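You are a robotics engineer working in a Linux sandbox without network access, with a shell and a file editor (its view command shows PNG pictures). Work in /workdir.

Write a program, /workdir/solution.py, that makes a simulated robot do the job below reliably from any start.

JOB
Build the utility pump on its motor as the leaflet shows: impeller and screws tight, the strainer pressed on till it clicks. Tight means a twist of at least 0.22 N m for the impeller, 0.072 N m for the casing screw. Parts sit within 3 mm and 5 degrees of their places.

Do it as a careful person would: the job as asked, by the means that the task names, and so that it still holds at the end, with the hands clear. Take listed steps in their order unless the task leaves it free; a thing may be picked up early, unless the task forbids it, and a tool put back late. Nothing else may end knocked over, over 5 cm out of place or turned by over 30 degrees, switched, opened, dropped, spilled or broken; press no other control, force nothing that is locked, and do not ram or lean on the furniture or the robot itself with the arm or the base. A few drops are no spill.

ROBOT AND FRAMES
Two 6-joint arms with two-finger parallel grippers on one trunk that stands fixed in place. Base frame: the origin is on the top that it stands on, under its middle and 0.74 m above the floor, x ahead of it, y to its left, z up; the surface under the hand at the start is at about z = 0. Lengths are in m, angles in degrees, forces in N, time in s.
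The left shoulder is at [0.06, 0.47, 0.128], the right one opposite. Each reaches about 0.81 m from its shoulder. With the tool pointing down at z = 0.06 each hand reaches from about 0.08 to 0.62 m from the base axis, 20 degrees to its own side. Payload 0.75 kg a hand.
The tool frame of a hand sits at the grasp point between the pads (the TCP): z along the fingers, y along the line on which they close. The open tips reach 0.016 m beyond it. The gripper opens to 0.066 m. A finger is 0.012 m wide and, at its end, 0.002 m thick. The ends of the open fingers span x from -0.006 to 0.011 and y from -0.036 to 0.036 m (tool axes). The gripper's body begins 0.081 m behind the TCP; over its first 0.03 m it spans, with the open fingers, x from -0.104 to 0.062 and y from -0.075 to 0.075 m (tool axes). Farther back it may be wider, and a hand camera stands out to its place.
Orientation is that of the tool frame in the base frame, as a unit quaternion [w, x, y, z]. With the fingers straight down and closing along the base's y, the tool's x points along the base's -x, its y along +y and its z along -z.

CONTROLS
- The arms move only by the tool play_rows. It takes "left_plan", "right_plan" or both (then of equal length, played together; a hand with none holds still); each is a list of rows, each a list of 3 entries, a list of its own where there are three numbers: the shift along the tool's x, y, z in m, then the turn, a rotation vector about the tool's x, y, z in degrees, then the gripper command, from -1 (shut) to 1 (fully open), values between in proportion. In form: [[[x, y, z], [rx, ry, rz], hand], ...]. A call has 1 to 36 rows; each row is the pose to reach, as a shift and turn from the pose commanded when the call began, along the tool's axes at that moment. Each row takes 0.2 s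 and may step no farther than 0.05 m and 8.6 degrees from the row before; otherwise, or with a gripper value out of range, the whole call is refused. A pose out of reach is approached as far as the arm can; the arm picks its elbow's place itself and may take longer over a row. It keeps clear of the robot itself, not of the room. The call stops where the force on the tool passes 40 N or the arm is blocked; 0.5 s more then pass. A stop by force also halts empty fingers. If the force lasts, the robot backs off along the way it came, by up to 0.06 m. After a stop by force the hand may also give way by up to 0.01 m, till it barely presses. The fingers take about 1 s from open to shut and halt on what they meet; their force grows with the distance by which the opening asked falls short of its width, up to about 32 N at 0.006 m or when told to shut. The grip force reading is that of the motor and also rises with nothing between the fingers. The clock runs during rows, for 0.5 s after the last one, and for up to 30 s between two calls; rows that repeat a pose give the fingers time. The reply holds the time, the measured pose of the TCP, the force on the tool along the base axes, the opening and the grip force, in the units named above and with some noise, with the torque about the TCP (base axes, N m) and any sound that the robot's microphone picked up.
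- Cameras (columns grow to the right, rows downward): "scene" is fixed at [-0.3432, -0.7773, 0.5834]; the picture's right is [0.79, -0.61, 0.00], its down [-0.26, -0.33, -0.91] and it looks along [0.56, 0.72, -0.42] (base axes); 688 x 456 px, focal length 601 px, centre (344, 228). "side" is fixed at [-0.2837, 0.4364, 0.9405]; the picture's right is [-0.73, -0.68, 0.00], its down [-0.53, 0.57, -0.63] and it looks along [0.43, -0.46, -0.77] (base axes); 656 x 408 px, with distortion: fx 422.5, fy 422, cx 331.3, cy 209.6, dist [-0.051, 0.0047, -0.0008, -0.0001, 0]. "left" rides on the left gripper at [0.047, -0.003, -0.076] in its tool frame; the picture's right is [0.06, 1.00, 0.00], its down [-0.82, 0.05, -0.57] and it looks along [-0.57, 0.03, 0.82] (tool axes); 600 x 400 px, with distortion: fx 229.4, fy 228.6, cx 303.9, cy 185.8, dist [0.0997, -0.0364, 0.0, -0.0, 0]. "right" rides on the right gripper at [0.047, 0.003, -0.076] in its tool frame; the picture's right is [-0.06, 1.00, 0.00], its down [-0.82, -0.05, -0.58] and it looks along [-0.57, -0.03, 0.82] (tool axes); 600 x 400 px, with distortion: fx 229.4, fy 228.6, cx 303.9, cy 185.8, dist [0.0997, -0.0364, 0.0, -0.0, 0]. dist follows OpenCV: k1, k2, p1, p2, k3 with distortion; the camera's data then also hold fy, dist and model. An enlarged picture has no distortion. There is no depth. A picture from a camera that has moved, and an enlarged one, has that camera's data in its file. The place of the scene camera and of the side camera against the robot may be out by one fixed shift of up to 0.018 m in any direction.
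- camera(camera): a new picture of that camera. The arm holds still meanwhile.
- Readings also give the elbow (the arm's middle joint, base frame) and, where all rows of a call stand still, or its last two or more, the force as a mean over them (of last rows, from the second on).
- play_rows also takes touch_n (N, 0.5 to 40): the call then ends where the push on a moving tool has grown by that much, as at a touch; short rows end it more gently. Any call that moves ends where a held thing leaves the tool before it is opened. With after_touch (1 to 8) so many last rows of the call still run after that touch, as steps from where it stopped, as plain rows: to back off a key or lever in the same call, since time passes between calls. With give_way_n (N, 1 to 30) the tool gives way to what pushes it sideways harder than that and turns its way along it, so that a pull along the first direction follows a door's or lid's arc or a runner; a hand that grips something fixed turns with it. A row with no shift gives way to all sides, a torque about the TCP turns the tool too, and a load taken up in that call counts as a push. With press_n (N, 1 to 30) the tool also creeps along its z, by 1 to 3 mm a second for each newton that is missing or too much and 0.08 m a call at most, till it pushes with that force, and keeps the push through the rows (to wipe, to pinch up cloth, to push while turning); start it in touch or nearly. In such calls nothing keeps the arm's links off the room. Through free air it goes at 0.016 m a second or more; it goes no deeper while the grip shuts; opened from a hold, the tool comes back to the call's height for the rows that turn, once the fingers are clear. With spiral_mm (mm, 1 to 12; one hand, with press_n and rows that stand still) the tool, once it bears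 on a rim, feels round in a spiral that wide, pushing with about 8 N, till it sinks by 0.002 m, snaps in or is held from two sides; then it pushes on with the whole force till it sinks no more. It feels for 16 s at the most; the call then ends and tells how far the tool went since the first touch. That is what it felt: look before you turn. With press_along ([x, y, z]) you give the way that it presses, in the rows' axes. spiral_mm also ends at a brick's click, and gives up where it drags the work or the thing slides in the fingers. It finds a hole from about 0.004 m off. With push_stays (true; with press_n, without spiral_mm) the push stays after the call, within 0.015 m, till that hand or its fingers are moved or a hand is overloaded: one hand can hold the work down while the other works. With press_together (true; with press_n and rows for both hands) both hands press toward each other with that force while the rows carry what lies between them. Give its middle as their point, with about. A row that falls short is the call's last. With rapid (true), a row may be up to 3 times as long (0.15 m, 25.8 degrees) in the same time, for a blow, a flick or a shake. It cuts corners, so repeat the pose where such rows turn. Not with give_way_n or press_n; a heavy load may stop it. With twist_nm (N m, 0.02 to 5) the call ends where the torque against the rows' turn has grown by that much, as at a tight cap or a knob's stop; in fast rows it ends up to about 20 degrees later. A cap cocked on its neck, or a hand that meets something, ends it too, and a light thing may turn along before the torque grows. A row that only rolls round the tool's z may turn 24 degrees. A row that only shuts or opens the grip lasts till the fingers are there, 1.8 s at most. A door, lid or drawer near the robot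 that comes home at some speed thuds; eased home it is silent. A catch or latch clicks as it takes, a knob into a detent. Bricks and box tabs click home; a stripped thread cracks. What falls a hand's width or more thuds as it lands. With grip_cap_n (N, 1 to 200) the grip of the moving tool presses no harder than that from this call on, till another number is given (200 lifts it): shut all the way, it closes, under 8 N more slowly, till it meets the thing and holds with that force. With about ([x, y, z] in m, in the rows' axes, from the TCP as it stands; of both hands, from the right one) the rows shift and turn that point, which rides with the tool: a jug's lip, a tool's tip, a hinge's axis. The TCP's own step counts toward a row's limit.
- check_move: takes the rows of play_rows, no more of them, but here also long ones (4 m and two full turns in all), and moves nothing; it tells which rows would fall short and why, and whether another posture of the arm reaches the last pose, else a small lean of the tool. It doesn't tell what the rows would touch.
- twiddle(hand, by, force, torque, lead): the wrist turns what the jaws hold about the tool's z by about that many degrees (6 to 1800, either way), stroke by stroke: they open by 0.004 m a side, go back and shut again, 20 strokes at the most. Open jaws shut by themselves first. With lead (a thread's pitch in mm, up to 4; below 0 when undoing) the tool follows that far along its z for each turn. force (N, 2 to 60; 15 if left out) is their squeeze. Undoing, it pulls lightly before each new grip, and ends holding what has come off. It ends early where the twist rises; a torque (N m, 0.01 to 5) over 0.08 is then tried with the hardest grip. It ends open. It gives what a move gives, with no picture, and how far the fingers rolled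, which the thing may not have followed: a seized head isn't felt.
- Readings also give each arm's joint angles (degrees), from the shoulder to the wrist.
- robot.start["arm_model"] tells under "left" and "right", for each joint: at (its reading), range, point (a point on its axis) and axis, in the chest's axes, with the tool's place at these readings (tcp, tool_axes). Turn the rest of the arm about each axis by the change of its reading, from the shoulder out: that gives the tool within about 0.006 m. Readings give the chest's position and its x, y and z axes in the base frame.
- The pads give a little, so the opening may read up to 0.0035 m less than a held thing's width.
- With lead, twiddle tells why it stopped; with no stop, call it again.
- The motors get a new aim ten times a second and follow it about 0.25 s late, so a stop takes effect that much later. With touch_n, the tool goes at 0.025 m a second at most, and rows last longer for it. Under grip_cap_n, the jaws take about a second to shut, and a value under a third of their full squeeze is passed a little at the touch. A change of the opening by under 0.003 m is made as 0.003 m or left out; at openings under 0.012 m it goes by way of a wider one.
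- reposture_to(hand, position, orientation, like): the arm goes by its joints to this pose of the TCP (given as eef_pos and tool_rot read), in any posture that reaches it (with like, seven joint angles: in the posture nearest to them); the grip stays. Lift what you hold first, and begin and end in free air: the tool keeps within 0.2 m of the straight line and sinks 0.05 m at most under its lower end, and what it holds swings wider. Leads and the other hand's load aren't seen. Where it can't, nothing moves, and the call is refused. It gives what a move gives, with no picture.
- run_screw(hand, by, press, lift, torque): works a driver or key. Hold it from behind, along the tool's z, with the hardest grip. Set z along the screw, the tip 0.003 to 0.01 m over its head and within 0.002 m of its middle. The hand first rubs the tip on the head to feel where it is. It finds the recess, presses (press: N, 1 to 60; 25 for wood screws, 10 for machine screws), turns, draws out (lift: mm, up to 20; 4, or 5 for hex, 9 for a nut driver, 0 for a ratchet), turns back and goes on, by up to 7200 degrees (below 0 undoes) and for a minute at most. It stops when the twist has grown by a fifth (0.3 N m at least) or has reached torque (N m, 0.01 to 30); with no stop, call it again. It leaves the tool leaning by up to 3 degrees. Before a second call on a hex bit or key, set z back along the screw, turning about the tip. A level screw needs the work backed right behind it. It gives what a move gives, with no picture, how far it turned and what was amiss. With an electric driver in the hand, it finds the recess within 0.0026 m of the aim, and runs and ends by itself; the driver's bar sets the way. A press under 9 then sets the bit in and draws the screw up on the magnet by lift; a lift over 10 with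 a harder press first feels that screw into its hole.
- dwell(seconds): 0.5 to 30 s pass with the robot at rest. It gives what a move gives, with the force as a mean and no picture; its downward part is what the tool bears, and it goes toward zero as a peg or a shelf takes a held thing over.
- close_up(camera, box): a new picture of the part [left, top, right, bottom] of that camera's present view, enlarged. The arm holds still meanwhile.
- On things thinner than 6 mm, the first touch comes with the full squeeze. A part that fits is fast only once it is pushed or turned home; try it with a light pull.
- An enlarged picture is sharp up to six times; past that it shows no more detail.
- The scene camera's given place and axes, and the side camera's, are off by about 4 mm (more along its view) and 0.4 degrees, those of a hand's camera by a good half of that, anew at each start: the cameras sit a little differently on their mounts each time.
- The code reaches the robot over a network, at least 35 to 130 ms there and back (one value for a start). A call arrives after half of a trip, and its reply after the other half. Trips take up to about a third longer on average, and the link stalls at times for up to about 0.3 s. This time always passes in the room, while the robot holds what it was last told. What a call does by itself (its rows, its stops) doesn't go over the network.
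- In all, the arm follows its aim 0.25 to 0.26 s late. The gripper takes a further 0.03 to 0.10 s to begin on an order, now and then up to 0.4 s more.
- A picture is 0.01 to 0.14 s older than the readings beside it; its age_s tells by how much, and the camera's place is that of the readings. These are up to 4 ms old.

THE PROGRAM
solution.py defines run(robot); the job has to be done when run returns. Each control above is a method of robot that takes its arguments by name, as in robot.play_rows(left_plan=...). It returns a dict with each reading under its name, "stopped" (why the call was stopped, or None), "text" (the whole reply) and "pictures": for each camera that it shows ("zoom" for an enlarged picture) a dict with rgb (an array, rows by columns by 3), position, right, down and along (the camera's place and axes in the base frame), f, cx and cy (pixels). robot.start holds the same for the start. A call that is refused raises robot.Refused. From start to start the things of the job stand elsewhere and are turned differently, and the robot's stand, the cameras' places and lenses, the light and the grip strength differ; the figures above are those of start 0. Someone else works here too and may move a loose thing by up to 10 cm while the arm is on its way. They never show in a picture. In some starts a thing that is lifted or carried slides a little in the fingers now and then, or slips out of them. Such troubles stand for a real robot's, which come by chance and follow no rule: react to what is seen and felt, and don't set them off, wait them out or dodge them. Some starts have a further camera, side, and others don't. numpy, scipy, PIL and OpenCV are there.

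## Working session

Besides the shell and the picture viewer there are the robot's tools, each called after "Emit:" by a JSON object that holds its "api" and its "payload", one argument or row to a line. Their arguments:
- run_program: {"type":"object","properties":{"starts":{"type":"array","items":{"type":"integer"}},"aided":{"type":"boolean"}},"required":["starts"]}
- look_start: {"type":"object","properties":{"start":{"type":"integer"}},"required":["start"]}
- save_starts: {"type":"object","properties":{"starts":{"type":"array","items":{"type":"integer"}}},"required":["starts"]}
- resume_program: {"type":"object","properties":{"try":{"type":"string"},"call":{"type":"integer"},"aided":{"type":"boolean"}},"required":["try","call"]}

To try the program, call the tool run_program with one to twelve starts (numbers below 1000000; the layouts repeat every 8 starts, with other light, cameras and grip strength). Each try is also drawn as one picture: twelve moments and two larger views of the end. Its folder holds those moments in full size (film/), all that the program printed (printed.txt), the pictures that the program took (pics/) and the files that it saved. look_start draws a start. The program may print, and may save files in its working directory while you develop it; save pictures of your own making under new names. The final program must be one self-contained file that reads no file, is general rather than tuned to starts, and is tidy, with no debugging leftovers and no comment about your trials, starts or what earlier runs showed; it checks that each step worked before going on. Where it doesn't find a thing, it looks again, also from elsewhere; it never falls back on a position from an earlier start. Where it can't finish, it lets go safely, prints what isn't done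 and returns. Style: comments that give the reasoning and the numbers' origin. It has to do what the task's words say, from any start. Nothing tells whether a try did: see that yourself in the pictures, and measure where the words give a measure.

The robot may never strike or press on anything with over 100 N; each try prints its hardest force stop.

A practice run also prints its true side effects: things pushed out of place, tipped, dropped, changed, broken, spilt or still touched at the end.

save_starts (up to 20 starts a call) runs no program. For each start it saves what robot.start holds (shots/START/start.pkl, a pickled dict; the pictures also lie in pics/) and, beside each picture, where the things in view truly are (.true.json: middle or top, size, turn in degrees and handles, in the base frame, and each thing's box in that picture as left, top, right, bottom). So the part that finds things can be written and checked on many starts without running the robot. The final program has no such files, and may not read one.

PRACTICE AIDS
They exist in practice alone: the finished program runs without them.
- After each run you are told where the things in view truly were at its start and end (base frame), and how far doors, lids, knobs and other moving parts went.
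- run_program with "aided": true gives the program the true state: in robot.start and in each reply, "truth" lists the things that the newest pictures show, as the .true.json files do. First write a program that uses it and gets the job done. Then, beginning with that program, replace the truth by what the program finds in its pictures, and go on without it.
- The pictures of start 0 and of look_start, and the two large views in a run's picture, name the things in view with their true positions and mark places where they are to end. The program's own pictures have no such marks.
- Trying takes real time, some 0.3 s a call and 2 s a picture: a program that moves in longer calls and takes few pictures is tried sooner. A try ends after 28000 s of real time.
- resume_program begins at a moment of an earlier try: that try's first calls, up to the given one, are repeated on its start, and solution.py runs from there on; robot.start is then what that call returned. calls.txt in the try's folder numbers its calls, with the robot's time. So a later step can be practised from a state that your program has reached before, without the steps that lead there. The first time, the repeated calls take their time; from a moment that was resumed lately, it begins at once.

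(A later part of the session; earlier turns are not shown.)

```bash
cd /workdir; cat src/c_arm.py
```

```text
from b_vision import *  # BUILD-DROP


class Trouble(Exception):
    """A step has not worked, in a way that the caller may be able to put right."""


# ---------------------------------------------------------------------------------------
# Kinematics and calibration
# ---------------------------------------------------------------------------------------

LIVE = [0, 1, 3, 4, 5, 6]  # an arm lists seven joints, but the third has no range
OPENING = 66 * MM
# The next three were measured by comparing the joints' aims with their readings.
FRICTION = np.radians([0.3, 1.2, 0.75, 0.3, 0.4, 0.6])  # how far an aim moves before its joint turns back
SAG = np.radians([0, -3.1, 0, 0, 0, 0])  # per metre that the hand is out from the shoulder
GIVE = np.radians([0.75, 0.185, 0.185, 1.5, 1.5, 1.5])  # per N m
RUN_UP = np.radians([0.9, 1.3, 0.9, 0.7, 1.1, 1.0])  # a little over each joint's friction band
ROLL = np.eye(6)[5]
TIPS = 16 * MM  # how far the finger tips reach beyond the TCP


def hand_pose(position, heading, lean=0.0):
    """Fingers down, leaning forward toward `heading`, which is the way the camera looks."""
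    down = np.diag([-1.0, 1.0, -1.0]) @ spin([0, -np.radians(lean), 0])
    return pose(turn_z(heading)[:3, :3] @ down, position)


class Chain:
    """An arm's kinematics, from the robot's own model. Joint angles are in radians."""

    def __init__(self, start, name):
        model = start["arm_model"][name]
        chest = pose(np.array(start["chest axes"]).T, start["chest position"])
        self.rest = np.radians(model["at"])[LIVE]
        self.limits = np.radians(model["range"])[LIVE]
        self.points = carry(chest, np.array(model["point"])[LIVE])
        self.axes = unit(np.array(model["axis"])[LIVE] @ chest[:3, :3].T)
        axes = Rotation.from_matrix(np.array(model["tool_axes"]).T).as_matrix()
        self.tool = chest @ pose(axes, model["tcp"])
        self.shoulder = self.points[1]

    def walk(self, joints):
        """The tool's pose, and how each joint moves it along and about its own axes."""
        frame, points, axes = np.eye(4), [], []
        for point, axis, angle in zip(self.points, self.axes, joints - self.rest):
            points.append(carry(frame, point))
            axes.append(frame[:3, :3] @ axis)
            turn = spin(axis * angle)
            frame = frame @ pose(turn, point - turn @ point)
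        frame = frame @ self.tool
        sweeps = np.cross(axes, frame[:3, 3] - np.array(points))
        return frame, np.vstack([(sweeps @ frame[:3, :3]).T, (axes @ frame[:3, :3]).T])

    def forward(self, joints):
        return self.walk(joints)[0]

    def solve(self, goal, joints=None):
        """Joint angles for a pose, near the given ones or else elbow up; None if too far."""
        if joints is None:
            swung = bearing(goal[:3, 3] - self.shoulder) - bearing(self.tool[:3, 3] - self.shoulder)
            joints = self.rest + np.radians([wrap(swung) * self.axes[0, 2], 0, 0, 0, 0, 0])
            frame, moves = self.walk(joints)
            joints[5] += np.radians(bearing(goal[:3, 0] @ frame[:3, :3])) * moves[5, 5]
            joints[5] = wrap(joints[5], 2 * np.pi)
        for _ in range(20):
            frame, moves = self.walk(joints)
            miss = gap(frame, goal)
            if np.abs(miss).max() < 1e-6:
                return joints
            step = np.linalg.solve(moves.T @ moves + 1e-6 * np.eye(6), moves.T @ miss)
            joints = joints + step * min(1, 0.4 / np.abs(step).max())
        return None

    def room(self, joints):
        """Degrees left to the nearest joint limit. The elbow is straight at 11 degrees.
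        Near there its friction reads as a force that stops the arm, so 28 counts as its limit."""
        if joints is None:
            return -180.0
        left = np.degrees(np.r_[joints - self.limits[:, 0], self.limits[:, 1] - joints])
        return float(min(left.min(), np.degrees(joints[2]) - 28))


class Calibration:
    """A Kalman filter for what the readings leave out.

    Each arm has 18 errors: its base (6), its joints' zeros (6) and its camera's mount (6).
    The last four values are the motor's place and turn. The motor is fixed and upright, so
    every picture of it is a measurement, and both arms come to share one frame.
    """

    def __init__(self):
        # The spreads are those that the robot's description gives for these errors.
        arm = np.r_[[4 * MM] * 3, np.radians([0.5] * 3), np.radians([1, 1.5, 1.5, 3, 3, 4]),
                    2 * MM, 2 * MM, 4 * MM, np.radians([0.3] * 3)]
        self.values = np.zeros(40)
        self.doubt = np.diag(np.r_[arm, arm, 1.0, 1.0, 1e-6, 1.0] ** 2)

    def motor(self, values=None):
        x, y, z, turn = (self.values if values is None else values)[36:]
        return pose(spin(UP * turn), (x, y, z))

    def place_motor(self, place):
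        self.values[36:] = *place[:3, 3], np.radians(bearing(place[:3, 0]))
        self.doubt[36:], self.doubt[:, 36:] = 0, 0
        self.doubt[36:, 36:] = np.diag([0.02, 0.02, 1e-6, 0.1]) ** 2

    def loosen(self, first, degrees):
        """Lets an arm's joint zeros drift, as they do with posture and load."""
        joints = np.arange(first + 6, first + 12)
        self.doubt[joints, joints] += np.radians(degrees) ** 2

    def update(self, predict, seen, first, floor):
        """Takes in a fit that `predict(values)` should have foreseen, unless it is so far
        off that it must be a false one. `floor` is the error that no fit gets below."""
        noise = np.linalg.inv(seen.weight) + np.diag(floor ** 2)
        values = self.values
        for _ in range(3):
            foreseen = predict(values)
            slopes = np.zeros((6, 40))
            for index in (*range(first, first + 18), 36, 37, 39):
                slopes[:, index] = gap(foreseen, predict(values + 1e-5 * np.eye(40)[index])) / 1e-5
            surprise = gap(foreseen, seen.place) + slopes @ (values - self.values)
            scatter = np.linalg.inv(slopes @ self.doubt @ slopes.T + noise)
            gain = self.doubt @ slopes.T @ scatter
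            values = self.values + gain @ surprise
        log("calibration", first, "surprise %.1f" % (surprise @ scatter @ surprise), surprise[:3] / MM, np.degrees(surprise[3:]))  # BUILD-DROP
        if surprise @ scatter @ surprise > 60:
            return False
        self.values, self.doubt = values, self.doubt - gain @ slopes @ self.doubt
        return True


# ---------------------------------------------------------------------------------------
# An arm with its hand and camera
# ---------------------------------------------------------------------------------------

def finger_shape(opening):
    """The edges of both fingers near their tips, as triangulated from the hand cameras."""
    edges = np.array([[(8.8, 0, 16), (-0.8, -0.15, 15.7)],
                      [(-1.6, 0, 14.7), (-19.6, 5.0, -33.6)],
                      [(8.7, 1.9, 15), (13.5, 14.05, -10.6)]]) + (0, opening / MM / 2, 0)
    return Shape(lines=np.r_[edges, edges * (1, -1, 1)])


# What a finger hides from its own camera (mm, y from the pad), drawn a little too large.
FINGER_COVER = np.array([(9, 0, 16), (-1, 0, 16), (-27, 7, -55), (-60, 20, -90), (-60, 200, -90),
                         (15.5, 200, -20), (15.5, 18.5, -20), (9, 2, 16)])


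class Arm:
    """Poses given to an arm are true ones; it turns them into what its readings would be."""

    def __init__(self, robot, name, calibration):
        self.robot, self.name, self.calibration = robot, name, calibration
        self.side, self.first = (1, 0) if name == "left" else (-1, 18)  # its first value in the calibration
        self.chain = Chain(robot.start, name)
        self.lens = robot.start["pictures"][name]
        self.given_mount = inverse(self.chain.tool) @ Picture(self.lens).frame
        self.grip, self.clicked = 1.0, False
        self.load = None
        self.note(robot.start)
        # The robot doesn't tell where it aims, so that is kept here, in joint angles.
        # It is only a guess (`adrift`) at the start and after a stop.
        self.aim, self.adrift = self.joints.copy(), True
        self.trim = np.zeros(6)  # what landings have shown to be missing from lead()
        self.clockwise = ROLL * np.sign(self.chain.walk(self.joints)[1][5, 5])  # the arms are mirrored

    # ----- where it is

    def note(self, reply):
        self.reply, self.pictured = reply, None
        w, x, y, z = reply[self.name + "_tool_rot"]
        read = pose(Rotation.from_quat([x, y, z, w]).as_matrix(), reply[self.name + "_eef_pos"])
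        listed = np.radians(reply[self.name + "_joint angles"])[LIVE]
        solved = self.chain.solve(read, listed)  # finer than the listed 0.1 degrees
        self.joints = listed if solved is None else solved
        self.opening = reply[self.name + "_grip_width"]
        self.force = np.array(reply.get(self.name + "_mean force", reply[self.name + "_ft_force"]))
        self.twist = float(-np.array(reply[self.name + "_torque"]) @ read[:3, 2])  # against a clockwise turn
        self.torque = np.array(reply[self.name + "_torque"])  # BUILD-DROP

    def errors(self, values=None):
        own = (self.calibration.values if values is None else values)[self.first:self.first + 18]
        base = nudge(shift(*self.chain.shoulder), own[:6]) @ shift(*-self.chain.shoulder)
        return base, own[6:12], nudge(self.given_mount, own[12:])

    def tool_at(self, joints, values=None):
        base, zeros, _ = self.errors(values)
        return base @ self.chain.forward(joints + zeros)

    def camera_at(self, joints, values=None):
        return self.tool_at(joints, values) @ self.errors(values)[2]

    @property
    def tool(self):
        return self.tool_at(self.joints)

    @property
    def mount(self):
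        return self.errors()[2]

    def joints_for(self, goal, near=None):
        base, zeros, _ = self.errors()
        solved = self.chain.solve(inverse(base) @ goal, None if near is None else near + zeros)
        return None if solved is None else solved - zeros

    def room(self, goal):
        return self.chain.room(self.joints_for(goal))

    def inward(self, place):
        return unit((self.chain.shoulder - place[:3, 3]) * (1, 1, 0))

    def outward(self, point):
        """The heading from the shoulder to a point, at which the wrist isn't rolled."""
        return bearing(point - self.chain.shoulder)

    def within_reach(self, goal):
        """A waypoint, drawn in toward the shoulder as far as the arm needs."""
        for drawn in np.arange(0, 0.2, 0.01):
            nearer = shift(*self.inward(goal) * drawn) @ goal
            if self.room(nearer) > 3:
                return nearer
        return goal

    # ----- what to aim at

    def shifting(self, joints, step):
        """The joints' change that shifts the tool by a step, to first order."""
        frame, moves = self.chain.walk(joints + self.errors()[1])
        return np.linalg.solve(moves, np.r_[step @ frame[:3, :3], 0, 0, 0])

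    def run_up(self, joints):
        """The last of each joint's way in a landing: 12 mm down, and enough to take up its friction."""
        sinking = self.shifting(joints, -12 * MM * UP)
        return np.where(sinking < np.radians(-0.1), -1, 1) * np.maximum(np.abs(sinking), RUN_UP)

    def lead(self, joints, moving=None):
        """How far the aim has to be ahead of the joints, against their sag and, if they are
        `moving` by a step (as in a landing, if none is given), their friction."""
        moving = self.run_up(joints) if moving is None else moving
        out = np.linalg.norm((self.chain.forward(joints)[:3, 3] - self.chain.shoulder)[:2])
        return self.trim + SAG * out + FRICTION / 2 * np.clip(moving / np.radians(0.25), -1, 1)

    def strain(self, joints, force, point):
        """How much farther it has to be ahead for a point of the hand to exert a force."""
        frame, moves = self.chain.walk(joints + self.errors()[1])
        own = force @ frame[:3, :3]
        return GIVE * (moves.T @ np.r_[own, np.cross(point, own)])

    # ----- moving

    def rows(self, aims, grip):
        start = self.chain.forward(self.aim)
        rows, last = [], np.zeros(3)
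        for aim in aims:
            step = gap(start, self.chain.forward(aim))
            turn = np.degrees(step[3:])
            if np.linalg.norm(turn - last) > 180:  # past half a turn, a rotation vector flips over
                turn = turn - 360 * unit(turn)
            rows.append([step[:3].tolist(), turn.tolist(), grip])
            last = turn
        return rows

    def play(self, aims, opening=None, **options):
        """Runs through a list of aims, with more rows put in wherever a step is too long.
        Tells whether it got to the end without a stop."""
        if opening is not None and self.load is None:
            self.grip = float(np.clip(2 * opening / OPENING - 1, -1, 1))
        path, last = [], self.aim
        for aim in aims:
            step = gap(self.chain.forward(last), self.chain.forward(aim))
            most = 23.5 if np.array_equal(aim[:5], last[:5]) else 7.8  # a pure roll may be faster
            count = int(max(np.linalg.norm(step[:3]) / 0.042, np.degrees(np.linalg.norm(step[3:])) / most)) + 1
            path += [last + (aim - last) * (i + 1) / count for i in range(count)]
            last = aim
        for first in range(0, len(path), 36):
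            piece = path[first:first + 36]
            try:
                self.note(self.robot.play_rows(**{self.name + "_plan": self.rows(piece, self.grip)}, **options))
            except self.robot.Refused as refusal:
                raise Trouble(f"a move of the {self.name} arm was refused: {refusal}")
            self.aim = piece[-1]
            self.clicked = self.clicked or any(sound in self.reply["text"] for sound in ("click", "snap"))
            self.adrift = self.adrift or "out of reach" in self.reply["text"]
            keep_move(self, piece)  # BUILD-DROP
            if self.reply["stopped"] or np.abs(self.aim - self.joints).max() > np.radians(8):
                log("STOPPED", np.degrees(self.aim - self.joints), self.force)  # BUILD-DROP
                # After a stop, or a pose that it could not reach, the robot aims where it is.
                self.aim, self.adrift = self.joints.copy(), True
                return False
        return True

    def must_play(self, aims, opening=None):
        if not self.play(aims, opening):
            raise Trouble(f"the {self.name} arm was stopped on its way")

    def anchor(self):
        """Sets the robot's aim to a known one that holds the hand where it is."""
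        self.trim = np.zeros(6)
        aim = self.joints + self.lead(self.joints, 0.0)
        place = self.chain.forward(aim)
        x, y, z, w = Rotation.from_matrix(place[:3, :3]).as_quat()
        try:
            self.note(self.robot.reposture_to(
                hand=self.name, position=place[:3, 3].tolist(), orientation=[w, x, y, z],
                like=list(self.reply[self.name + "_joint angles"])))
        except self.robot.Refused:
            log("anchor refused")  # BUILD-DROP
            return  # landings will trim the difference away
        self.aim, self.adrift = (self.joints.copy(), True) if self.reply["stopped"] else (aim, False)

    def would_reach(self, path):
        """Asks the robot whether it would meet itself, or its mast, along a path."""
        picked = path[::-1][::len(path) // 36 + 1][::-1]
        rows = self.rows([joints + self.lead(joints, 0.0) for joints in picked], self.grip)
        try:
            return "fall short" not in self.robot.check_move(**{self.name + "_plan": rows})["text"]
        except self.robot.Refused:
            return False

    def line(self, goal, start):
        """Joint angles along the straight way to a pose, or None if that leaves the reach."""
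        end = self.joints_for(goal)
        if self.chain.room(end) < 0:
            return None
        origin, path = self.tool_at(start)[:3, 3], []
        count = int(max(np.linalg.norm(goal[:3, 3] - origin) / 0.036, np.degrees(abs(end - start)[5]) / 14,
                        np.degrees(np.linalg.norm(gap(self.tool_at(start), goal)[3:])) / 7)) + 1
        for share in np.arange(1, count + 1) / count:
            between = start + (end - start) * share
            here = pose(self.tool_at(between)[:3, :3], origin + (goal[:3, 3] - origin) * share)
            path.append(self.joints_for(here, between))
            if self.chain.room(path[-1]) < min(-4, self.chain.room(start) - 2):
                return None
        return path

    def follow(self, path, opening=None):
        """Goes through a list of joint angles, to within some millimetres."""
        steps = np.diff([self.joints] + path, axis=0)
        aims = [joints + self.lead(joints, step) for joints, step in zip(path, steps)]
        self.must_play(aims + aims[-1:], opening)

    def land(self, goal, point=(0, 0, 0), within=0.5 * MM):
        """Brings a point of the hand over its place in `goal` despite the joints' friction.

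        Friction holds each joint up to 0.6 degrees short of its aim, but alike each time
        if it comes from the same side. So the hand comes in from above, the way it will go
        on, and does so again with the aim moved by what it missed.
        """
        joints = self.joints_for(goal)
        if self.chain.room(joints) < 0:
            raise Trouble(f"the {self.name} arm can't reach {goal[:3, 3].round(2)}")
        run_up = self.run_up(joints)
        # The robot re-solves its joints only for a change of about 1 mm; a roll forces it to.
        roll = ROLL * np.radians(3)
        for attempt in range(6):
            aim = joints + self.lead(joints)
            self.must_play([aim - run_up * a - roll * b for a, b in
                            ((1, 1), (1, 1), (0.35, 0.75), (0.17, 0.5), (0.06, 0.25), (0, 0))])
            miss = carry(self.tool, point) - carry(goal, point)
            turn = np.degrees(np.linalg.norm(gap(goal, self.tool)[3:]))
            log("  land", miss / MM, "%.2f" % turn, np.degrees(self.trim), self.force)  # BUILD-DROP
            harmless = np.clip(miss[2], -1.5 * MM, 3 * MM)  # the height comes in jumps, and matters less
            if (np.hypot(*miss[:2]) < within * (1 + 0.15 * attempt) and miss[2] == harmless and turn < 0.8) or attempt == 5:
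                return
            missing = joints + self.shifting(joints, UP * harmless / 2) - self.joints
            # Only the first miss is taken in full; a later one may be a joint that has stuck.
            self.trim = self.trim + missing * (1.0 if attempt == 0 and np.linalg.norm(miss - UP * harmless) > 1.5 * MM else 0.6)
            if np.abs(self.trim).max() > np.radians(3.5):  # more than sag and friction explain
                self.adrift = True
                raise Trouble(f"something holds the {self.name} hand back")

    def sink(self, depth, pace=3 * MM, **options):
        """Moves the aim straight down (or up) from where it is."""
        count = int(abs(depth) / pace) + 1
        aims = [self.aim]
        for _ in range(count):
            aims.append(aims[-1] + self.shifting(self.joints + aims[-1] - self.aim, -UP * depth / count))
        return self.play(aims[1:], **options)

    def sink_to(self, height, point=(0, 0, 0)):
        """Lowers a point of the hand to a height, step by step, and tells how far it stays
        short. The arm gives 1 mm per newton, so a hand that lags by 4 mm has met something."""
        expected = carry(self.tool, point)[2]
        for _ in range(12):
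            left = carry(self.tool, point)[2] - height
            if left < 0.7 * MM or left + height - expected > 4 * MM:
                break
            step = left if left < 3 * MM else min(left - 1.5 * MM, 11 * MM)
            expected -= step
            if not self.sink(step, 4 * MM):
                break
        return carry(self.tool, point)[2] - height

    def rise(self, height, pace=12 * MM):
        """Goes straight up, as far as it can. The first row takes off any strain and takes
        up the joints' friction; left to itself, the hand would swerve by some 5 mm."""
        path = [self.joints]
        count = int(height / pace) + 1
        for _ in range(count):
            step = self.shifting(path[-1], UP * height / count)
            if self.chain.room(path[-1] + step) < min(0, self.chain.room(path[-1])):
                # At the end of its reach the hand can only rise by coming in as well.
                step = self.shifting(path[-1], (UP + self.inward(self.tool)) * height / count)
            path.append(path[-1] + step)
        return self.play([joints + self.lead(joints, self.shifting(joints, 10 * MM * UP)) for joints in path])

    def glide(self, aim, rows, **options):
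        """Changes the aim evenly over some rows, and gives the joints time to follow."""
        return self.play([self.aim + (aim - self.aim) * min(1, (i + 1) / rows) for i in range(rows + 1)], **options)

    def come_down(self, goal, point, height):
        """Lands a point of the hand at a height over its place in `goal`, and sinks from
        there. Tells how far it stays short."""
        self.land(shift(z=height) @ goal, point, 0.8 * MM)
        return self.sink_to(carry(goal, point)[2], point)

    def settle(self, goal, point, height):
        """Comes down anew if a stroke has drawn the hand off its place. A small correction
        would not do: the joints stick, and then jump."""
        if np.abs(carry(self.tool, point) - carry(goal, point)).max() > 2 * MM:
            self.rise(height)
            self.come_down(goal, point, height)
            self.relax()

    def relax(self):
        """Takes back the aim's lead against friction, which shaking would turn into a drift."""
        self.play([self.aim - self.lead(self.joints) + self.lead(self.joints, 0.0)])

    @property
    def rolled(self):
        """How far the wrist is turned clockwise, as seen from above."""
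        return float(np.degrees(self.aim @ self.clockwise))

    def roll_to(self, degrees, pace=23.0, opening=None, **options):
        """Rolls the wrist, by `pace` degrees a row, after the fingers have moved."""
        turn = self.clockwise * np.radians(degrees - self.rolled)
        count = int(abs(degrees - self.rolled) / pace) + 1
        shares = np.arange(1 if opening is None else 0, count + 1) / count
        return self.play([self.aim + turn * share for share in shares], opening, **options)

    def open_to(self, opening):
        self.play([self.aim] * 2, opening)

    def shut(self, force=200):
        self.play([self.aim] * 2, 0.0, grip_cap_n=force)

    def hold_still(self):
        """After a fast move the arm swings for another 0.3 s."""
        self.play([self.aim])

    # ----- looking

    def view(self, target, distance, heading, lean):
        """The hand's pose from which the camera sees a point past the finger tips: these
        are 8 degrees from the camera's axis, and the point is put at 17."""
        result = hand_pose((0, 0, 0), heading, lean)
        sight = result[:3, :3] @ self.mount[:3, :3] @ spin([np.radians(17), 0, 0])[:, 2]
        result[:3, 3] = target - sight * distance - result[:3, :3] @ self.mount[:3, 3]
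        return result

    def snap(self, *spots):
        """An enlarged picture that takes in some spots, as (point, size), or else the whole view."""
        whole = np.array(np.shape(self.lens["rgb"])[1::-1])
        corners = [] if spots else [(0, 0), whole]
        for point, size in spots:
            here = carry(inverse(self.camera_at(self.joints)), point)
            flat, reach = here[:2] / max(here[2], 0.02), size / 2 / max(here[2], 0.02)
            k1, k2 = self.lens.get("dist", (0, 0))[:2]
            bent = flat * (1 + k1 * min(flat @ flat, 2) + k2 * min(flat @ flat, 2) ** 2)
            corners += [(self.lens["cx"], self.lens["cy"]) + self.lens["f"] * (bent + more) for more in (-reach, reach)]
        half = whole / 2 * np.clip(np.max(np.ptp(corners, axis=0) / whole), 1 / 6, 1)  # sharp up to six times
        middle = np.clip((np.min(corners, 0) + np.max(corners, 0)) / 2, half, whole - half)
        box = np.rint(np.r_[middle - half, middle + half]).astype(int).tolist()
        picture = Picture(self.robot.close_up(camera=self.name, box=box)["pictures"]["zoom"])
        given = picture.frame @ inverse(self.given_mount)
        if self.pictured is not None:  # a joint may have slipped on since the last picture
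            self.joints = self.joints + np.linalg.solve(self.chain.walk(self.joints)[1], gap(self.pictured, given))
        self.pictured, picture.frame = given, self.camera_at(self.joints)
        picture.joints = self.joints  # BUILD-DROP
        self.mask_fingers(picture)
        keep_picture(self, picture)  # BUILD-DROP
        return picture

    def mask_fingers(self, picture):
        picture.masked[:] = 0
        for side in (1, -1):
            corners = (FINGER_COVER * MM + (0, self.opening / 2, 0)) * (1, side, 1)
            pixels = picture.pixel(carry(inverse(self.mount), corners))
            cv2.fillPoly(picture.masked, [np.rint(pixels).astype(np.int32)], 1)
        margin = 2 * int(2 + picture.f / 200) + 1
        picture.masked = cv2.dilate(picture.masked, np.ones((margin, margin), np.uint8))
```

```bash
cd /workdir; cat src/e_cell.py
```

```text
from d_parts import *  # BUILD-DROP


# ---------------------------------------------------------------------------------------
# The work place: what is where, and how to get about in it
# ---------------------------------------------------------------------------------------

BENCH_LOW, BENCH_HIGH = (-0.22, -0.62), (0.5, 0.62)  # a little more than the arms reach
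# An outline in the right place has 0.5 to 0.9 of its length on edges, a wrong one under 0.3.
FAIR, SURE = 0.35, 0.5


class NoWay(Trouble):
    """An arm has not moved, as it would not have got there."""


def upright(place):
    return shift(*place[:3, 3]) @ turn_z(bearing(place[:3, 0]))


def apart(place, other):
    return float(np.linalg.norm((place - other)[:2, 3]))


def hand_points(opening):
    """Points on the hand's hull in the tool's frame. The fingers are (z, least x, most x, y
    beyond the pad). The box that the robot's description gives for the body shows in the
    scene camera as a cross: the fingers' rail, a bracket ahead and the camera behind."""
    points = [(x, side * (opening / MM / 2 + y), z) for side in (1, -1)
              for z, low, high, out in ((16, -1, 9, 2), (-10, -11, 14, 14), (-30, -19, 17, 38), (-55, -25, 20, 42))
              for x in (low, high) for y in (0, out)]
    for low, high, half, bottom in ((-38, 38, 75, -81), (-104, -50, 35, -98), (45, 62, 20, -72)):
        points += [(x, y, z) for x in np.linspace(low, high, 5) for y in np.linspace(-half, half, 9) for z in (bottom, -140)]
    return np.array(points) * MM


def candidates(overhead, part, keep=3):
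    """Where a picture, turned to look straight down, has the part's outline and colour."""
    eye, height = overhead.frame[:3, 3], part.rests + part.top
    guesses = [inverse(overhead.frame) @ shift(*eye[:2], height) @ turn_z(turn) for turn in part.turns]
    found = []
    for value, guess, ray in slide_search(overhead, part.outline, guesses, np.inf, keep=12):
        place = overhead.frame @ pose(guess[:3, :3], ray * (eye[2] - height)) @ shift(z=-part.top)
        if value > 0.12 and part.looks_right(overhead, place):
            if all(apart(place, other) > part.radius for other in found):
                found.append(place)
    return found[:keep]


def fit_turn(picture, part, seen, spread):
    """Fits a nearly round part anew, at the turn that suits its key best."""
    return locate(picture, part.shape, [best_turn(picture, part.key, seen.place)], 0, spread)


def fit_motor(picture, guess):
    """Fits the motor from a poor guess: first its round body, then the turn of its ears."""
    seen = locate(picture, MOTOR_BODY, nearer_and_farther(picture, guess, 0.08), 0.04, leeway(20, 20, 5), level=False)
    return fit_turn(picture, MOTOR, seen, leeway(20, 20, 5, 3))


class Cell:
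    """Only one arm works at a time; the other is parked at its side of the bench."""

    def __init__(self, robot):
        self.calibration = Calibration()
        self.arms = [Arm(robot, name, self.calibration) for name in ("left", "right")]
        self.places = {}  # where each thing on the bench was last seen
        self.misses = []  # (part, place) where a close look showed nothing of it
        self.built = []  # (part, its pose in the motor's frame)

    @property
    def motor(self):
        return self.calibration.motor()

    # ----- getting about

    def obstacles(self, without=()):
        """The posts that take in what stands on the bench."""
        things = [(part, self.motor if part is MOTOR else upright(place)) for part, place in self.places.items()]
        things += [(part, self.motor @ place) for part, place in self.built]
        return [(place @ at, half, radius, place[2, 3] + top)
                for part, place in things if part not in without for at, half, radius, top in part.hull]

    def room_at(self, points, without=()):
        """The least distance from some points to anything on the bench."""
        least = 1.0
        for place, half, radius, top in self.obstacles(without):
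            beyond = np.maximum(np.abs(carry(inverse(place), points)[:, :2]) - half, 0)
            least = min(least, np.maximum(np.linalg.norm(beyond, axis=1) - radius, points[:, 2] - top).min())
        return least

    def clearance(self, arm, poses, opening=None, without=()):
        """The same for a hand and its load, in any of some poses."""
        points = hand_points(arm.opening if opening is None else opening)
        if arm.load:
            points = np.r_[points, carry(arm.load.held, arm.load.part.foot)]
        return self.room_at(np.concatenate([carry(place, points) for place in poses]), without)

    def route(self, arm, goal, below):
        """The lowest way to a pose, straight or up, across and down, that keeps 15 mm from
        everything (or as much as its ends do). The robot must not meet itself on it, nor on
        a way `below` its end."""
        start = arm.tool
        first, last = (min(self.clearance(arm, [end]) - 2 * MM, 15 * MM) for end in (start, goal))

        def lifted(end, height):
            return arm.within_reach(shift(z=max(0, height - end[2, 3])) @ end)

        def ways():
            yield [(goal, max(first, last))]
            for height in np.arange(min(start[2, 3], goal[2, 3]) + 0.02, 0.33, 0.025):
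                yield [(lifted(start, height), first), (lifted(goal, height), 15 * MM), (goal, last)]
            # The mast stands at the origin, so a detour ahead of it may be the only way.
            for ahead in (0.16, 0.24):
                corner = arm.within_reach(pose(goal[:3, :3], (ahead, (start[1, 3] + goal[1, 3]) / 2, 0.24)))
                yield [(lifted(start, 0.24), first), (corner, 15 * MM), (lifted(goal, 0.24), 15 * MM), (goal, last)]

        clear, toward_mast = 0, unit(goal[:3, 3] * (-1, -1, 0)) * 12 * MM  # a landing swerves that much
        for way in ways():
            path = [arm.joints]
            for corner, needed in way:
                leg = arm.line(corner, path[-1])
                if leg is None or self.clearance(arm, [arm.tool_at(joints) for joints in leg]) < needed:
                    break
                path += leg
            else:
                clear += 1  # low ways that differ by a little would all meet the robot alike
                onward = [path[-1]]
                for step in (-UP * below, -UP * below + toward_mast, toward_mast):
                    onward += arm.line(shift(*step) @ goal, onward[-1]) or []
                if (clear % 3 == 1 or len(way) > 3) and arm.would_reach(path[1:] + onward):
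                    return path[1:]
        return None

    def go(self, arm, goals, opening=None, below=0.0):
        """Goes to the first of several poses that it can get to."""
        if arm.adrift:
            arm.anchor()
        for goal in goals:
            if arm.room(goal) > 1 and self.clearance(arm, [goal], opening) > 4 * MM:
                path = self.route(arm, goal, below)
                if path:
                    return arm.follow(path, opening)
        raise NoWay(f"the {arm.name} arm finds no clear way")

    def park(self, arm):
        """Out of the other arm's way, and higher than anything on the bench."""
        spot = hand_pose((0.26, 0.42 * arm.side, 0.28), 0)
        if apart(arm.tool, spot) > 0.03 or arm.tool[2, 3] < 0.25:
            self.go(arm, [spot])

    def travel(self, arm, goals, opening=None, below=0.0):
        for other in self.arms:
            if other is not arm:
                self.park(other)
        self.go(arm, goals, opening, below)

    def look_at(self, arm, point, distance, turn=0.0, lean=0.0):
        """Takes the open hand to where its camera has a clear view of a point."""
        heading = arm.outward(point) + turn
        self.travel(arm, [arm.view(point, distance, heading, lean + more) for more in (0, 10, 20, 30)], OPENING)

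    def nearest_first(self, place):
        return sorted(self.arms, key=lambda arm: apart(place, shift(*arm.chain.shoulder)))

    # ----- calibrating

    def read_fingers(self, arm):
        """Measures how the camera sits on the hand from where the finger tips show."""
        picture = arm.snap((carry(arm.tool, (0, 0, 5 * MM)), 0.065))
        picture.masked[:] = 0
        seen = locate(picture, finger_shape(arm.opening), nearer_and_farther(picture, arm.tool, 0.1),
                      8 * MM, leeway(4, 4, 0.3, 0.3), level=False)
        seen.place = inverse(picture.frame) @ seen.place
        floor = np.r_[[0.3 * MM] * 3, np.radians([1.0] * 3)]
        return seen.score > SURE and self.calibration.update(
            lambda values: inverse(arm.errors(values)[2]), seen, arm.first, floor)

    def screens(self, arm):
        """What may hide other things from a hand's camera: the parts built on, and its load."""
        built = [(part.shape, self.motor @ place) for part, place in self.built]
        return built + ([(arm.load.part.shape, arm.tool @ arm.load.held)] if arm.load else [])

    def take_in(self, arm, picture, seen):
        """Corrects the calibration by a fit of the motor, if enough of that shows."""
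        if seen.score < 0.4 or seen.count < 100:
            return False
        seen.place = inverse(picture.frame) @ seen.place
        self.calibration.loosen(arm.first, 0.05)
        return self.calibration.update(
            lambda values: inverse(arm.camera_at(arm.joints, values)) @ self.calibration.motor(values),
            seen, arm.first, np.r_[[0.15 * MM] * 3, np.radians([0.35, 0.35, 0.15])])

    def read_motor(self, arm):
        """Keeps the calibration true in the posture that an arm has at the motor."""
        picture = arm.snap((self.motor[:3, 3], 0.125))
        return self.take_in(arm, picture, locate(picture, MOTOR.shape, [self.motor], 8 * MM, leeway(4, 4, 1, 1.5),
                                                 self.screens(arm), level=False))

    def find_motor(self, arm):
        """Looks along the middle of the bench until the motor shows with all its ears."""
        for x, y in ((0.16, 0.05), (0.24, 0.1), (0.14, -0.06), (0.14, 0.18), (0.28, -0.04)):
            target = np.array([x, y, MOTOR.rests])
            self.look_at(arm, target, 0.29)
            for rough in candidates(arm.snap().overhead(1 * MM, BENCH_LOW, BENCH_HIGH), MOTOR, 2):
                if apart(rough, shift(*target)) > 0.2:
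                    continue
                self.look_at(arm, rough[:3, 3], 0.28)
                seen = fit_motor(arm.snap((rough[:3, 3], 0.17)), rough)
                if seen.score > 0.45:
                    self.calibration.place_motor(shift(z=MOTOR.rests - seen.place[2, 3]) @ seen.place)
                    self.places[MOTOR] = self.motor
                    return
        raise Trouble("the motor is nowhere to be seen")

    def calibrate(self, arm):
        """Views the motor from postures unlike enough to tell the joints' errors apart.

        One false fit at the outset would make the true ones after it look false. If
        several are turned down, it therefore starts afresh, with the views that follow.
        """
        views = ((0.26, 0, 0), (0.24, -60, 0), (0.2, -30, 20), (0.24, 0, 30), (0.2, 30, 20),
                 (0.24, 60, 0), (0.18, 0, 5), (0.24, 30, 0), (0.24, -30, 0), (0.28, 0, 15))
        outset = self.calibration.values.copy(), self.calibration.doubt.copy()
        good, bad = 0, 0
        for distance, turn, lean in views * 3:
            try:
                self.look_at(arm, self.motor[:3, 3], distance, turn, lean)
            except NoWay:
                continue
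            if good < 3:
                picture = arm.snap((self.motor[:3, 3], 0.16))
                taken = self.take_in(arm, picture, fit_motor(picture, self.motor))
            else:
                taken = self.read_motor(arm)
            good, bad = good + taken, bad + (not taken)
            if good == 7:
                log(arm.name, "errors", self.calibration.values[arm.first:arm.first + 18] * np.r_[[1e3] * 3, [57.3] * 9, [1e3] * 3, [57.3] * 3], "motor", self.calibration.values[36:] * [1e3, 1e3, 1e3, 57.3])  # BUILD-DROP
                return
            if bad > max(good, 1):
                log("calibration starts afresh")  # BUILD-DROP
                self.calibration.values, self.calibration.doubt = (each.copy() for each in outset)
                good, bad = 0, 0
        raise Trouble(f"the {arm.name} hand's camera can't make out the motor")

    # ----- finding the parts

    def identify(self, arm, part, rough):
        """Fits a part in a close picture of a rough place; the wrong colour halves its score."""
        picture = arm.snap(*part.spots(rough, 0.03))
        guesses = [rough @ turn_z(turn) for turn in part.turns]
        if part is GASKET:  # someone may have moved it from its rails to the bench
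            guesses.append(shift(z=-part.rests) @ rough)
        screens = [(part.stands_in.shape, shift(*rough[:2, 3]))] if part.stands_in else []
        spread = leeway(5, 3, 1.5 if part.stands_in else 0.5, 4)
        seen = locate(picture, part.shape, guesses, 0.02, spread, screens)
        if part.key:
            seen = fit_turn(picture, part, seen, spread)
        seen.score *= 1.0 if part.looks_right(picture, seen.place) else 0.5
        log("identify", part.name, "%.2f" % seen.score, seen.count, seen.place[:3, 3] / MM, "%.0f" % bearing(seen.place[:3, 0]))  # BUILD-DROP
        return seen

    def viewpoints(self, near):
        """Hand poses to search from. The fingers leave a strip clear in the picture, 0.17 m
        deep on the bench, so the hands look inward from steps of a little less than that."""
        if near is not None:
            for distance, turn in ((0.32, 0), (0.3, 60), (0.3, -60)):
                arm = self.nearest_first(near)[0]
                heading = arm.outward(near[:3, 3]) + turn
                yield arm, [arm.view(near[:3, 3], distance, heading, lean) for lean in (0, 15, 30)]
        for strips in (((0.17, 0.1), (0.17, 0.24), (0.2, 0.38), (0.25, 0.5)),
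                       ((0.26, 0.44), (0.24, 0.31), (0.1, 0.17), (0.26, 0.03), (0.27, 0.6))):
            for arm in self.arms:
                for x, y in strips:
                    yield arm, [hand_pose((x, y * arm.side, z), -90 * arm.side, lean)
                                for z, lean in ((0.29, 0), (0.26, 0), (0.29, 15))]

    def search(self, parts, near=None):
        """Looks over the bench, first `near` a place, till it is sure of each part. Larger
        parts should come first, as smaller ones can be mistaken for a piece of them."""
        scores = dict.fromkeys(parts, FAIR)
        for arm, goals in self.viewpoints(near):
            wanted = [part for part in parts if scores[part] < SURE]
            if not wanted:
                break
            try:
                self.travel(arm, goals, OPENING)
            except NoWay:
                continue
            overhead = arm.snap().overhead(1 * MM, BENCH_LOW, BENCH_HIGH)
            for part in wanted:
                for rough in candidates(overhead, part):
                    if scores[part] >= SURE or any(apart(rough, place) < min(other.radius, 0.03) + part.radius
                                                   for other, place in self.places.items()
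                                                   if other not in (part, part.stands_in, SCREW)):
                        continue
                    seen = self.identify(arm, part, rough)
                    seen.score -= 0.15 * sum(apart(seen.place, place) < 0.02 for missed, place in self.misses if missed is part)
                    if seen.score > scores[part]:
                        scores[part], self.places[part] = seen.score, seen.place
```

```bash
cd /workdir; cat src/d_parts.py; cat src/head.txt; cat dev/st.sh; cat dev/build.py
```

```text
from c_arm import *  # BUILD-DROP


# ---------------------------------------------------------------------------------------
# The parts, in mm. Their sizes were measured by fitting these shapes to close pictures
# taken from several sides. Each frame has its origin in the middle of the part's foot.
# ---------------------------------------------------------------------------------------

def post(top, radius, at=(0, 0), half=0):
    """An upright box with round corners, as (place, half its straight sides, the corners' radius, its top)."""
    return shift(*np.array(at[:2]) * MM), np.array(half) * MM, radius * MM, top * MM


class Part:
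    """A thing on the bench: how to know it, and how much room it takes.

    outline, top  its edges as they show from straight above, and their height
    face, tint    a ring (radius, z) on it, and a test of that ring's colour against the bench's
    turns         the turns worth trying, for a part that isn't round
    key           edges that tell the turn of a part that is nearly round
    rests         how high its foot stands above the bench
    stands_in     what holds it upright there
    hull          the posts that take in all of it, if one of its radius and height doesn't
    view          spots on its axis, as (z, size), that a picture of it has to take in
    """

    def __init__(self, name, shape, radius, height, outline=None, top=None, face=(0, 0), tint=None,
                 turns=(0,), key=None, rests=0, stands_in=None, hull=None, view=None):
        self.name, self.shape, self.outline, self.tint = name, shape, outline, tint
        self.turns, self.key, self.stands_in = turns, key, stands_in
        self.radius, self.height, self.rests = radius * MM, height * MM, rests * MM
        self.top, self.hull = (top or height) * MM, hull or [post(height, radius)]
        self.view = np.array(view or [(height / 2, 2.4 * radius + 13)]) * MM
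        self.foot = np.array([at[:3, 3] + polar(reach, degrees) for degrees in range(0, 360, 20)
                              for at, _, reach, _ in ([post(0, 3)] if stands_in else self.hull)])  # a shank is thin
        self.face = np.array([polar(face[0], degrees, face[1]) for degrees in range(0, 360, 10)]) * MM
        self.around = np.array([polar(radius * 1.2 + 12, degrees, -rests) for degrees in range(0, 360, 10)]) * MM

    def spots(self, place, more=0.0):
        return [(carry(place, UP * z), size + more) for z, size in self.view]

    def looks_right(self, picture, place):
        """Tests how much brighter, redder and yellower than the bench it is, in log units."""
        own, bench = picture.colour(place, self.face), picture.colour(place, self.around)
        if own is None or bench is None:
            return False
        red, green, blue = own - bench
        return self.tint is None or self.tint(green, red - green, green - blue)


def round_shape(circles, tubes=(), sides=()):
    """A shape about one axis, from (z, radius), (inner, outer, bottom, top) and (radius, bottom, top)."""
    return Shape(tubes=[(0, 0, *row) for row in tubes], circles=[(0, 0, *row) for row in circles],
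                 sides=[(0, 0, *row) for row in sides])


def rings(*radii):
    return round_shape([(0, radius) for radius in radii])


def block_shape(length, width, top):
    corners = [(length / 2 * a, width / 2 * b) for a, b in ((1, 1), (-1, 1), (-1, -1), (1, -1))]
    rims = [((*corners[i - 1], z), (*corners[i], z)) for i in range(4) for z in (0, top)]
    return Shape(boxes=[(-length / 2, length / 2, -width / 2, width / 2, 0, top)],
                 lines=rims + [((*corner, 0), (*corner, top)) for corner in corners])


def vanes(z):
    """The top edges of the impeller's eight vanes, from their bearings at six radii."""
    radii = (10.2, 13.25, 16.3, 19.35, 22.4, 26.5)
    edges = ((12.2, 19.6, 27.7, 36.2, 44.9, 56.7), (-6.8, 5.0, 15.9, 26.3, 36.5, 49.9))
    return Shape(lines=[[polar(radii[i], edge[i] + turn, z) for i in (piece, piece + 1)]
                        for turn in range(0, 360, 45) for edge in edges for piece in range(5)])


def handle_ring(z, half):
    """A section of the driver's handle: a superellipse of power 2.7, a little wider along y."""
    turns = np.radians(np.arange(7.5, 370, 15))
    circle = np.c_[np.cos(turns), np.sin(turns)]
    points = np.c_[half * np.sign(circle) * np.abs(circle) ** (2 / 2.71) * (0.939, 1), z + 0 * turns]
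    return Shape(lines=np.stack([points[:-1], points[1:]], 1))


def is_black(bright, red, yellow):
    return bright < -0.3 and abs(red) < 0.25


# The motor's origin is on top of its flange, with x toward the back ear. The ears aren't
# evenly spaced, so the casing fits in one way only.
EARS = [polar(60, degrees)[:2] for degrees in (0, 125, -125)]
MOTOR_EARS = Shape(tubes=[(*ear, 0, 7.1, -14, 0) for ear in EARS] + [(0, 0, 0, 54.5, -14.2, 0)],
                   circles=[(*ear, z, r) for ear in EARS for z, r in ((-0.1, 7.1), (-0.6, 2.7))],
                   sides=[(*ear, 7.1, -14, 0) for ear in EARS])
MOTOR_BODY = round_shape(
    [(0, 54.45), (-14.2, 54.45), (8.95, 39.35), (8.95, 41.4), (27.5, 3), (1.9, 15.35), (1.9, 12.05)],
    [(39.35, 43.5, 0, 6), (39.35, 41.4, 0, 8.95), (0, 4, 0, 27.5), (12.05, 15.35, 0, 1.9), (0, 54.5, -14.2, 0)],
    [(4, 1, 20), (54.45, -14.2, 0)])
MOTOR = Part("motor", MOTOR_BODY + MOTOR_EARS, 54.5, 27.5, rings(54.5, 40.4), 4, (28, 0), key=MOTOR_EARS, rests=100,
             # The jig's plate and blocks, the flange with its spigot, the shaft and the ears.
             hull=[post(-86, 0, half=(86, 91)), post(-45, 76), post(10, 54.5), post(27.5, 20)]
             + [post(0, 9, ear) for ear in EARS])

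SEAT = Part("seal seat", round_shape([(10, 10.83), (10, 5.33), (9.2, 4.5), (0.3, 11)],
                                     [(4.5, 11, 0, 9.2), (5.33, 10.83, 0, 10)], [(11, 1, 9)]),
            11, 10, rings(11, 5), face=(8, 10), tint=lambda bright, red, yellow: bright > 0.1 and abs(red) < 0.2)

SEAL = Part("shaft seal", round_shape([(11, 9.39), (11, 5.22), (10.2, 4.38), (8.5, 9.5), (0.3, 9.5)],
                                      [(4.38, 9.5, 0, 10.2), (5.22, 9.39, 0, 11)], [(9.5, 1, 10)]),
            9.5, 11, rings(9.5), face=(7.3, 11), tint=is_black)

IMPELLER = Part("impeller", vanes(10.85) + round_shape([(0, 28), (1.75, 28), (11.25, 7.5), (11.25, 4.3)],
                                                       [(0, 28, 0, 1.75), (4.3, 7.5, 0, 11.7), (22, 23, 0, 8)]),
                28, 12, vanes(0), 10.85, (17, 6), lambda bright, red, yellow: yellow > 0.05 and red < 0.25,
                turns=range(0, 45, 5), view=[(6, 72)])

# The gasket is round, so its turn is taken to be that of the two rails that it lies on.
RAILS = Shape(lines=[((-54.6, y, 0), (54.6, y, 0)) for y in (-29.7, -22, 22, 29.7)])
GASKET = Part("gasket", round_shape([(z, r) for z in (0, 3.6) for r in (43.4, 49)], [(43.4, 49, 0, 3.6)]),
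              49, 3.6, rings(43.4, 49), 3, (46.2, 3), lambda bright, red, yellow: red > 0.3, key=RAILS, rests=14)

OUTLET = round_shape([(82, 12.1)], [(0, 12, 40, 82)], [(12.2, 51, 65), (12.8, 67, 80)])
CASING_KEY = Shape(tubes=[(*ear, 0, 7.4, 0, 35.2) for ear in EARS] + [(0, 0, 0, 50, 0, 35.6)],
                   circles=[(*ear, z, r) for ear in EARS for z, r in ((35.2, 7.4), (35.2, 2.84), (0, 7.4))],
                   sides=[(*ear, 7.4, 0, 35.2) for ear in EARS],
                   limbs=[(turn_z(-65) @ pose(spin([0, np.pi / 2, 0]), UP * 18.8 * MM), OUTLET)])
CASING = Part("casing", CASING_KEY + round_shape(
    [(35.3, 50), (0, 50), (49.5, 13.9), (49.5, 18.8), (35.7, 18.8)], [(13.9, 18.8, 35.6, 49.5)],
    [(50, 0, 35.6), (18.8, 35.6, 49.5)]),
    50, 50, rings(50), 35.6, (35, 35.6), is_black, key=CASING_KEY, view=[(28, 150)],
    # Its body, its neck, its ears with the screws that are to stand in them, and its outlet.
    hull=[post(36, 50), post(50, 19)] + [post(46, 8, ear) for ear in EARS] + [post(33, 16, polar(out, -65)) for out in (56, 73)])
# The top of one of the casing's ears, with the chamfer that leads into its hole.
EAR_TOP = round_shape([(0, 7.5), (0, 3.8), (-0.9, 2.88)], [(3.8, 7.5, -50, 0), (2.88, 7.5, -50, -0.9)], [(7.5, -30, 0)])

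STRAINER = Part("strainer", round_shape([(0, 26), (24, 25.1), (22.5, 26), (7, 26)],
                                        [(0, 26, 0, 22.5), (0, 25.1, 0, 24)], [(26, 0, 22.5)]),
                26, 24, rings(25.5), face=(15, 24), tint=lambda bright, red, yellow: max(abs(red), abs(yellow)) < 0.15)

HOLDER_HOLES = (-40, 0, 40)
HOLDER = Part("screw holder", block_shape(125, 40, 24) + Shape(circles=[(x, 0, 24, 3) for x in HOLDER_HOLES]),
              62, 24, block_shape(125, 40, 0.01), face=(14, 24), tint=lambda bright, red, yellow: abs(red) < 0.2,
              turns=range(0, 180, 5), view=[(24, 130)],
              hull=[post(24, 0, half=(63, 20)), post(53, 10, half=(40, 0))])  # the block, and the screws in it
SHANK = 45 * MM
# Only its tip's short edge tells which way a screw leans from the camera, so that counts six times.
SCREW = Part("screw", round_shape([(45, 4.5), (47.8, 4.5), (49.1, 3.6), (49.1, 2.88)] + [(0.3, 2.53)] * 6,
                                  [(0, 2.53, 0, 45), (0, 4.5, 45, 47.8), (0, 3.6, 47.8, 49.1)],
                                  [(2.53, 1, 45), (4.5, 45, 47.8)]),
             4.5, 49.1, rests=4, stands_in=HOLDER, view=[(0, 20), (47, 16)])

STAND = Part("driver's stand", block_shape(60, 60, 36) + round_shape([(36, 3.74)]), 42, 36, block_shape(60, 60, 0.01),
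             face=(20, 36), tint=lambda bright, red, yellow: abs(red) < 0.2, turns=range(0, 90, 5), view=[(36, 85)])
# The driver's handle shows where its colours meet and at its collar. Its bit is a
# four-pointed star whose blades lie square to the handle's flats.
STAR = [polar(1.0 if corner % 2 else 2.65, 45 * corner, 1.3) for corner in range(9)]
DRIVER = Part("screwdriver", handle_ring(89.25, 16.83) + handle_ring(57.1, 13.15) + handle_ring(48.07, 14.02)
              + Shape(lines=list(zip(STAR, STAR[1:])))
              + round_shape([(15.4, 3)], [(0, 15.6, 70, 88), (0, 14.5, 89.5, 93), (0, 11, 93, 97), (0, 13.6, 63, 70),
                                          (0, 12, 50, 63), (0, 13, 46.5, 47.5), (0, 2.9, 12, 44)], [(3, 4, 42)]),
              17, 99, handle_ring(0, 17), 90, (8, 96), lambda bright, red, yellow: yellow > 0.45,
              turns=range(0, 180, 10), rests=5, stands_in=STAND, view=[(42, 65)])
"""Builds the utility pump on its motor, as its leaflet shows.

The arms' readings are some millimetres and degrees off, and the parts fit to within one
millimetre. So the hand cameras guide everything: outlines of the parts are fitted to their
pictures, and fits of the fixed motor calibrate both arms. Each step is checked by sight,
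sound or twist, and is tried again if it hasn't worked.
"""
#!/bin/bash
# summary of a run: dev/st.sh 046
for d in /workdir/runs/$1_*; do echo "## $(basename $d) $(grep -c . $d/log.txt) $(grep -e '=== ' $d/log.txt | tail -1 | cut -c1-70)"; grep -h -e TROUBLE -e STOPPED -e Error $d/log.txt | cut -c1-${2:-170} | head -${3:-8}; done
"""joins src/*.py into one file: python3 dev/build.py [target]"""
import re,sys,ast,collections
out=open('/workdir/src/head.txt').read()+'\n'
for f in 'a_geom b_vision c_arm d_parts e_cell f_hands g_job'.split():
    t=''.join(l for l in open('/workdir/src/%s.py'%f) if 'BUILD-DROP' not in l)
    out+=t.strip('\n')+'\n\n\n'
out=out.rstrip('\n')+'\n'
tree=ast.parse(out)
names=collections.Counter(re.findall(r'[A-Za-z_]\w*',out))
for n in ast.walk(tree):
    if isinstance(n,(ast.FunctionDef,ast.ClassDef)) and names[n.name]<2 and not n.name.startswith('__') and n.name!='run': print('unused',n.name)
    if isinstance(n,ast.Name) and isinstance(n.ctx,ast.Store) and names[n.id]<2 and n.id!='_': print('unused',n.id)
    if isinstance(n,ast.Attribute) and isinstance(n.ctx,ast.Store) and names[n.attr]<2: print('unused attr',n.attr)
for w in ('log','show','keep_picture','keep_move','STATE','truth'):
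    if re.search(r'(?<![\w.])%s\('%w,out): print('leftover',w)
print(len(out.split('\n')),'lines; longest',max(map(len,out.split('\n'))))
open(sys.argv[1] if len(sys.argv)>1 else '/tmp/built.py','w').write(out)
```

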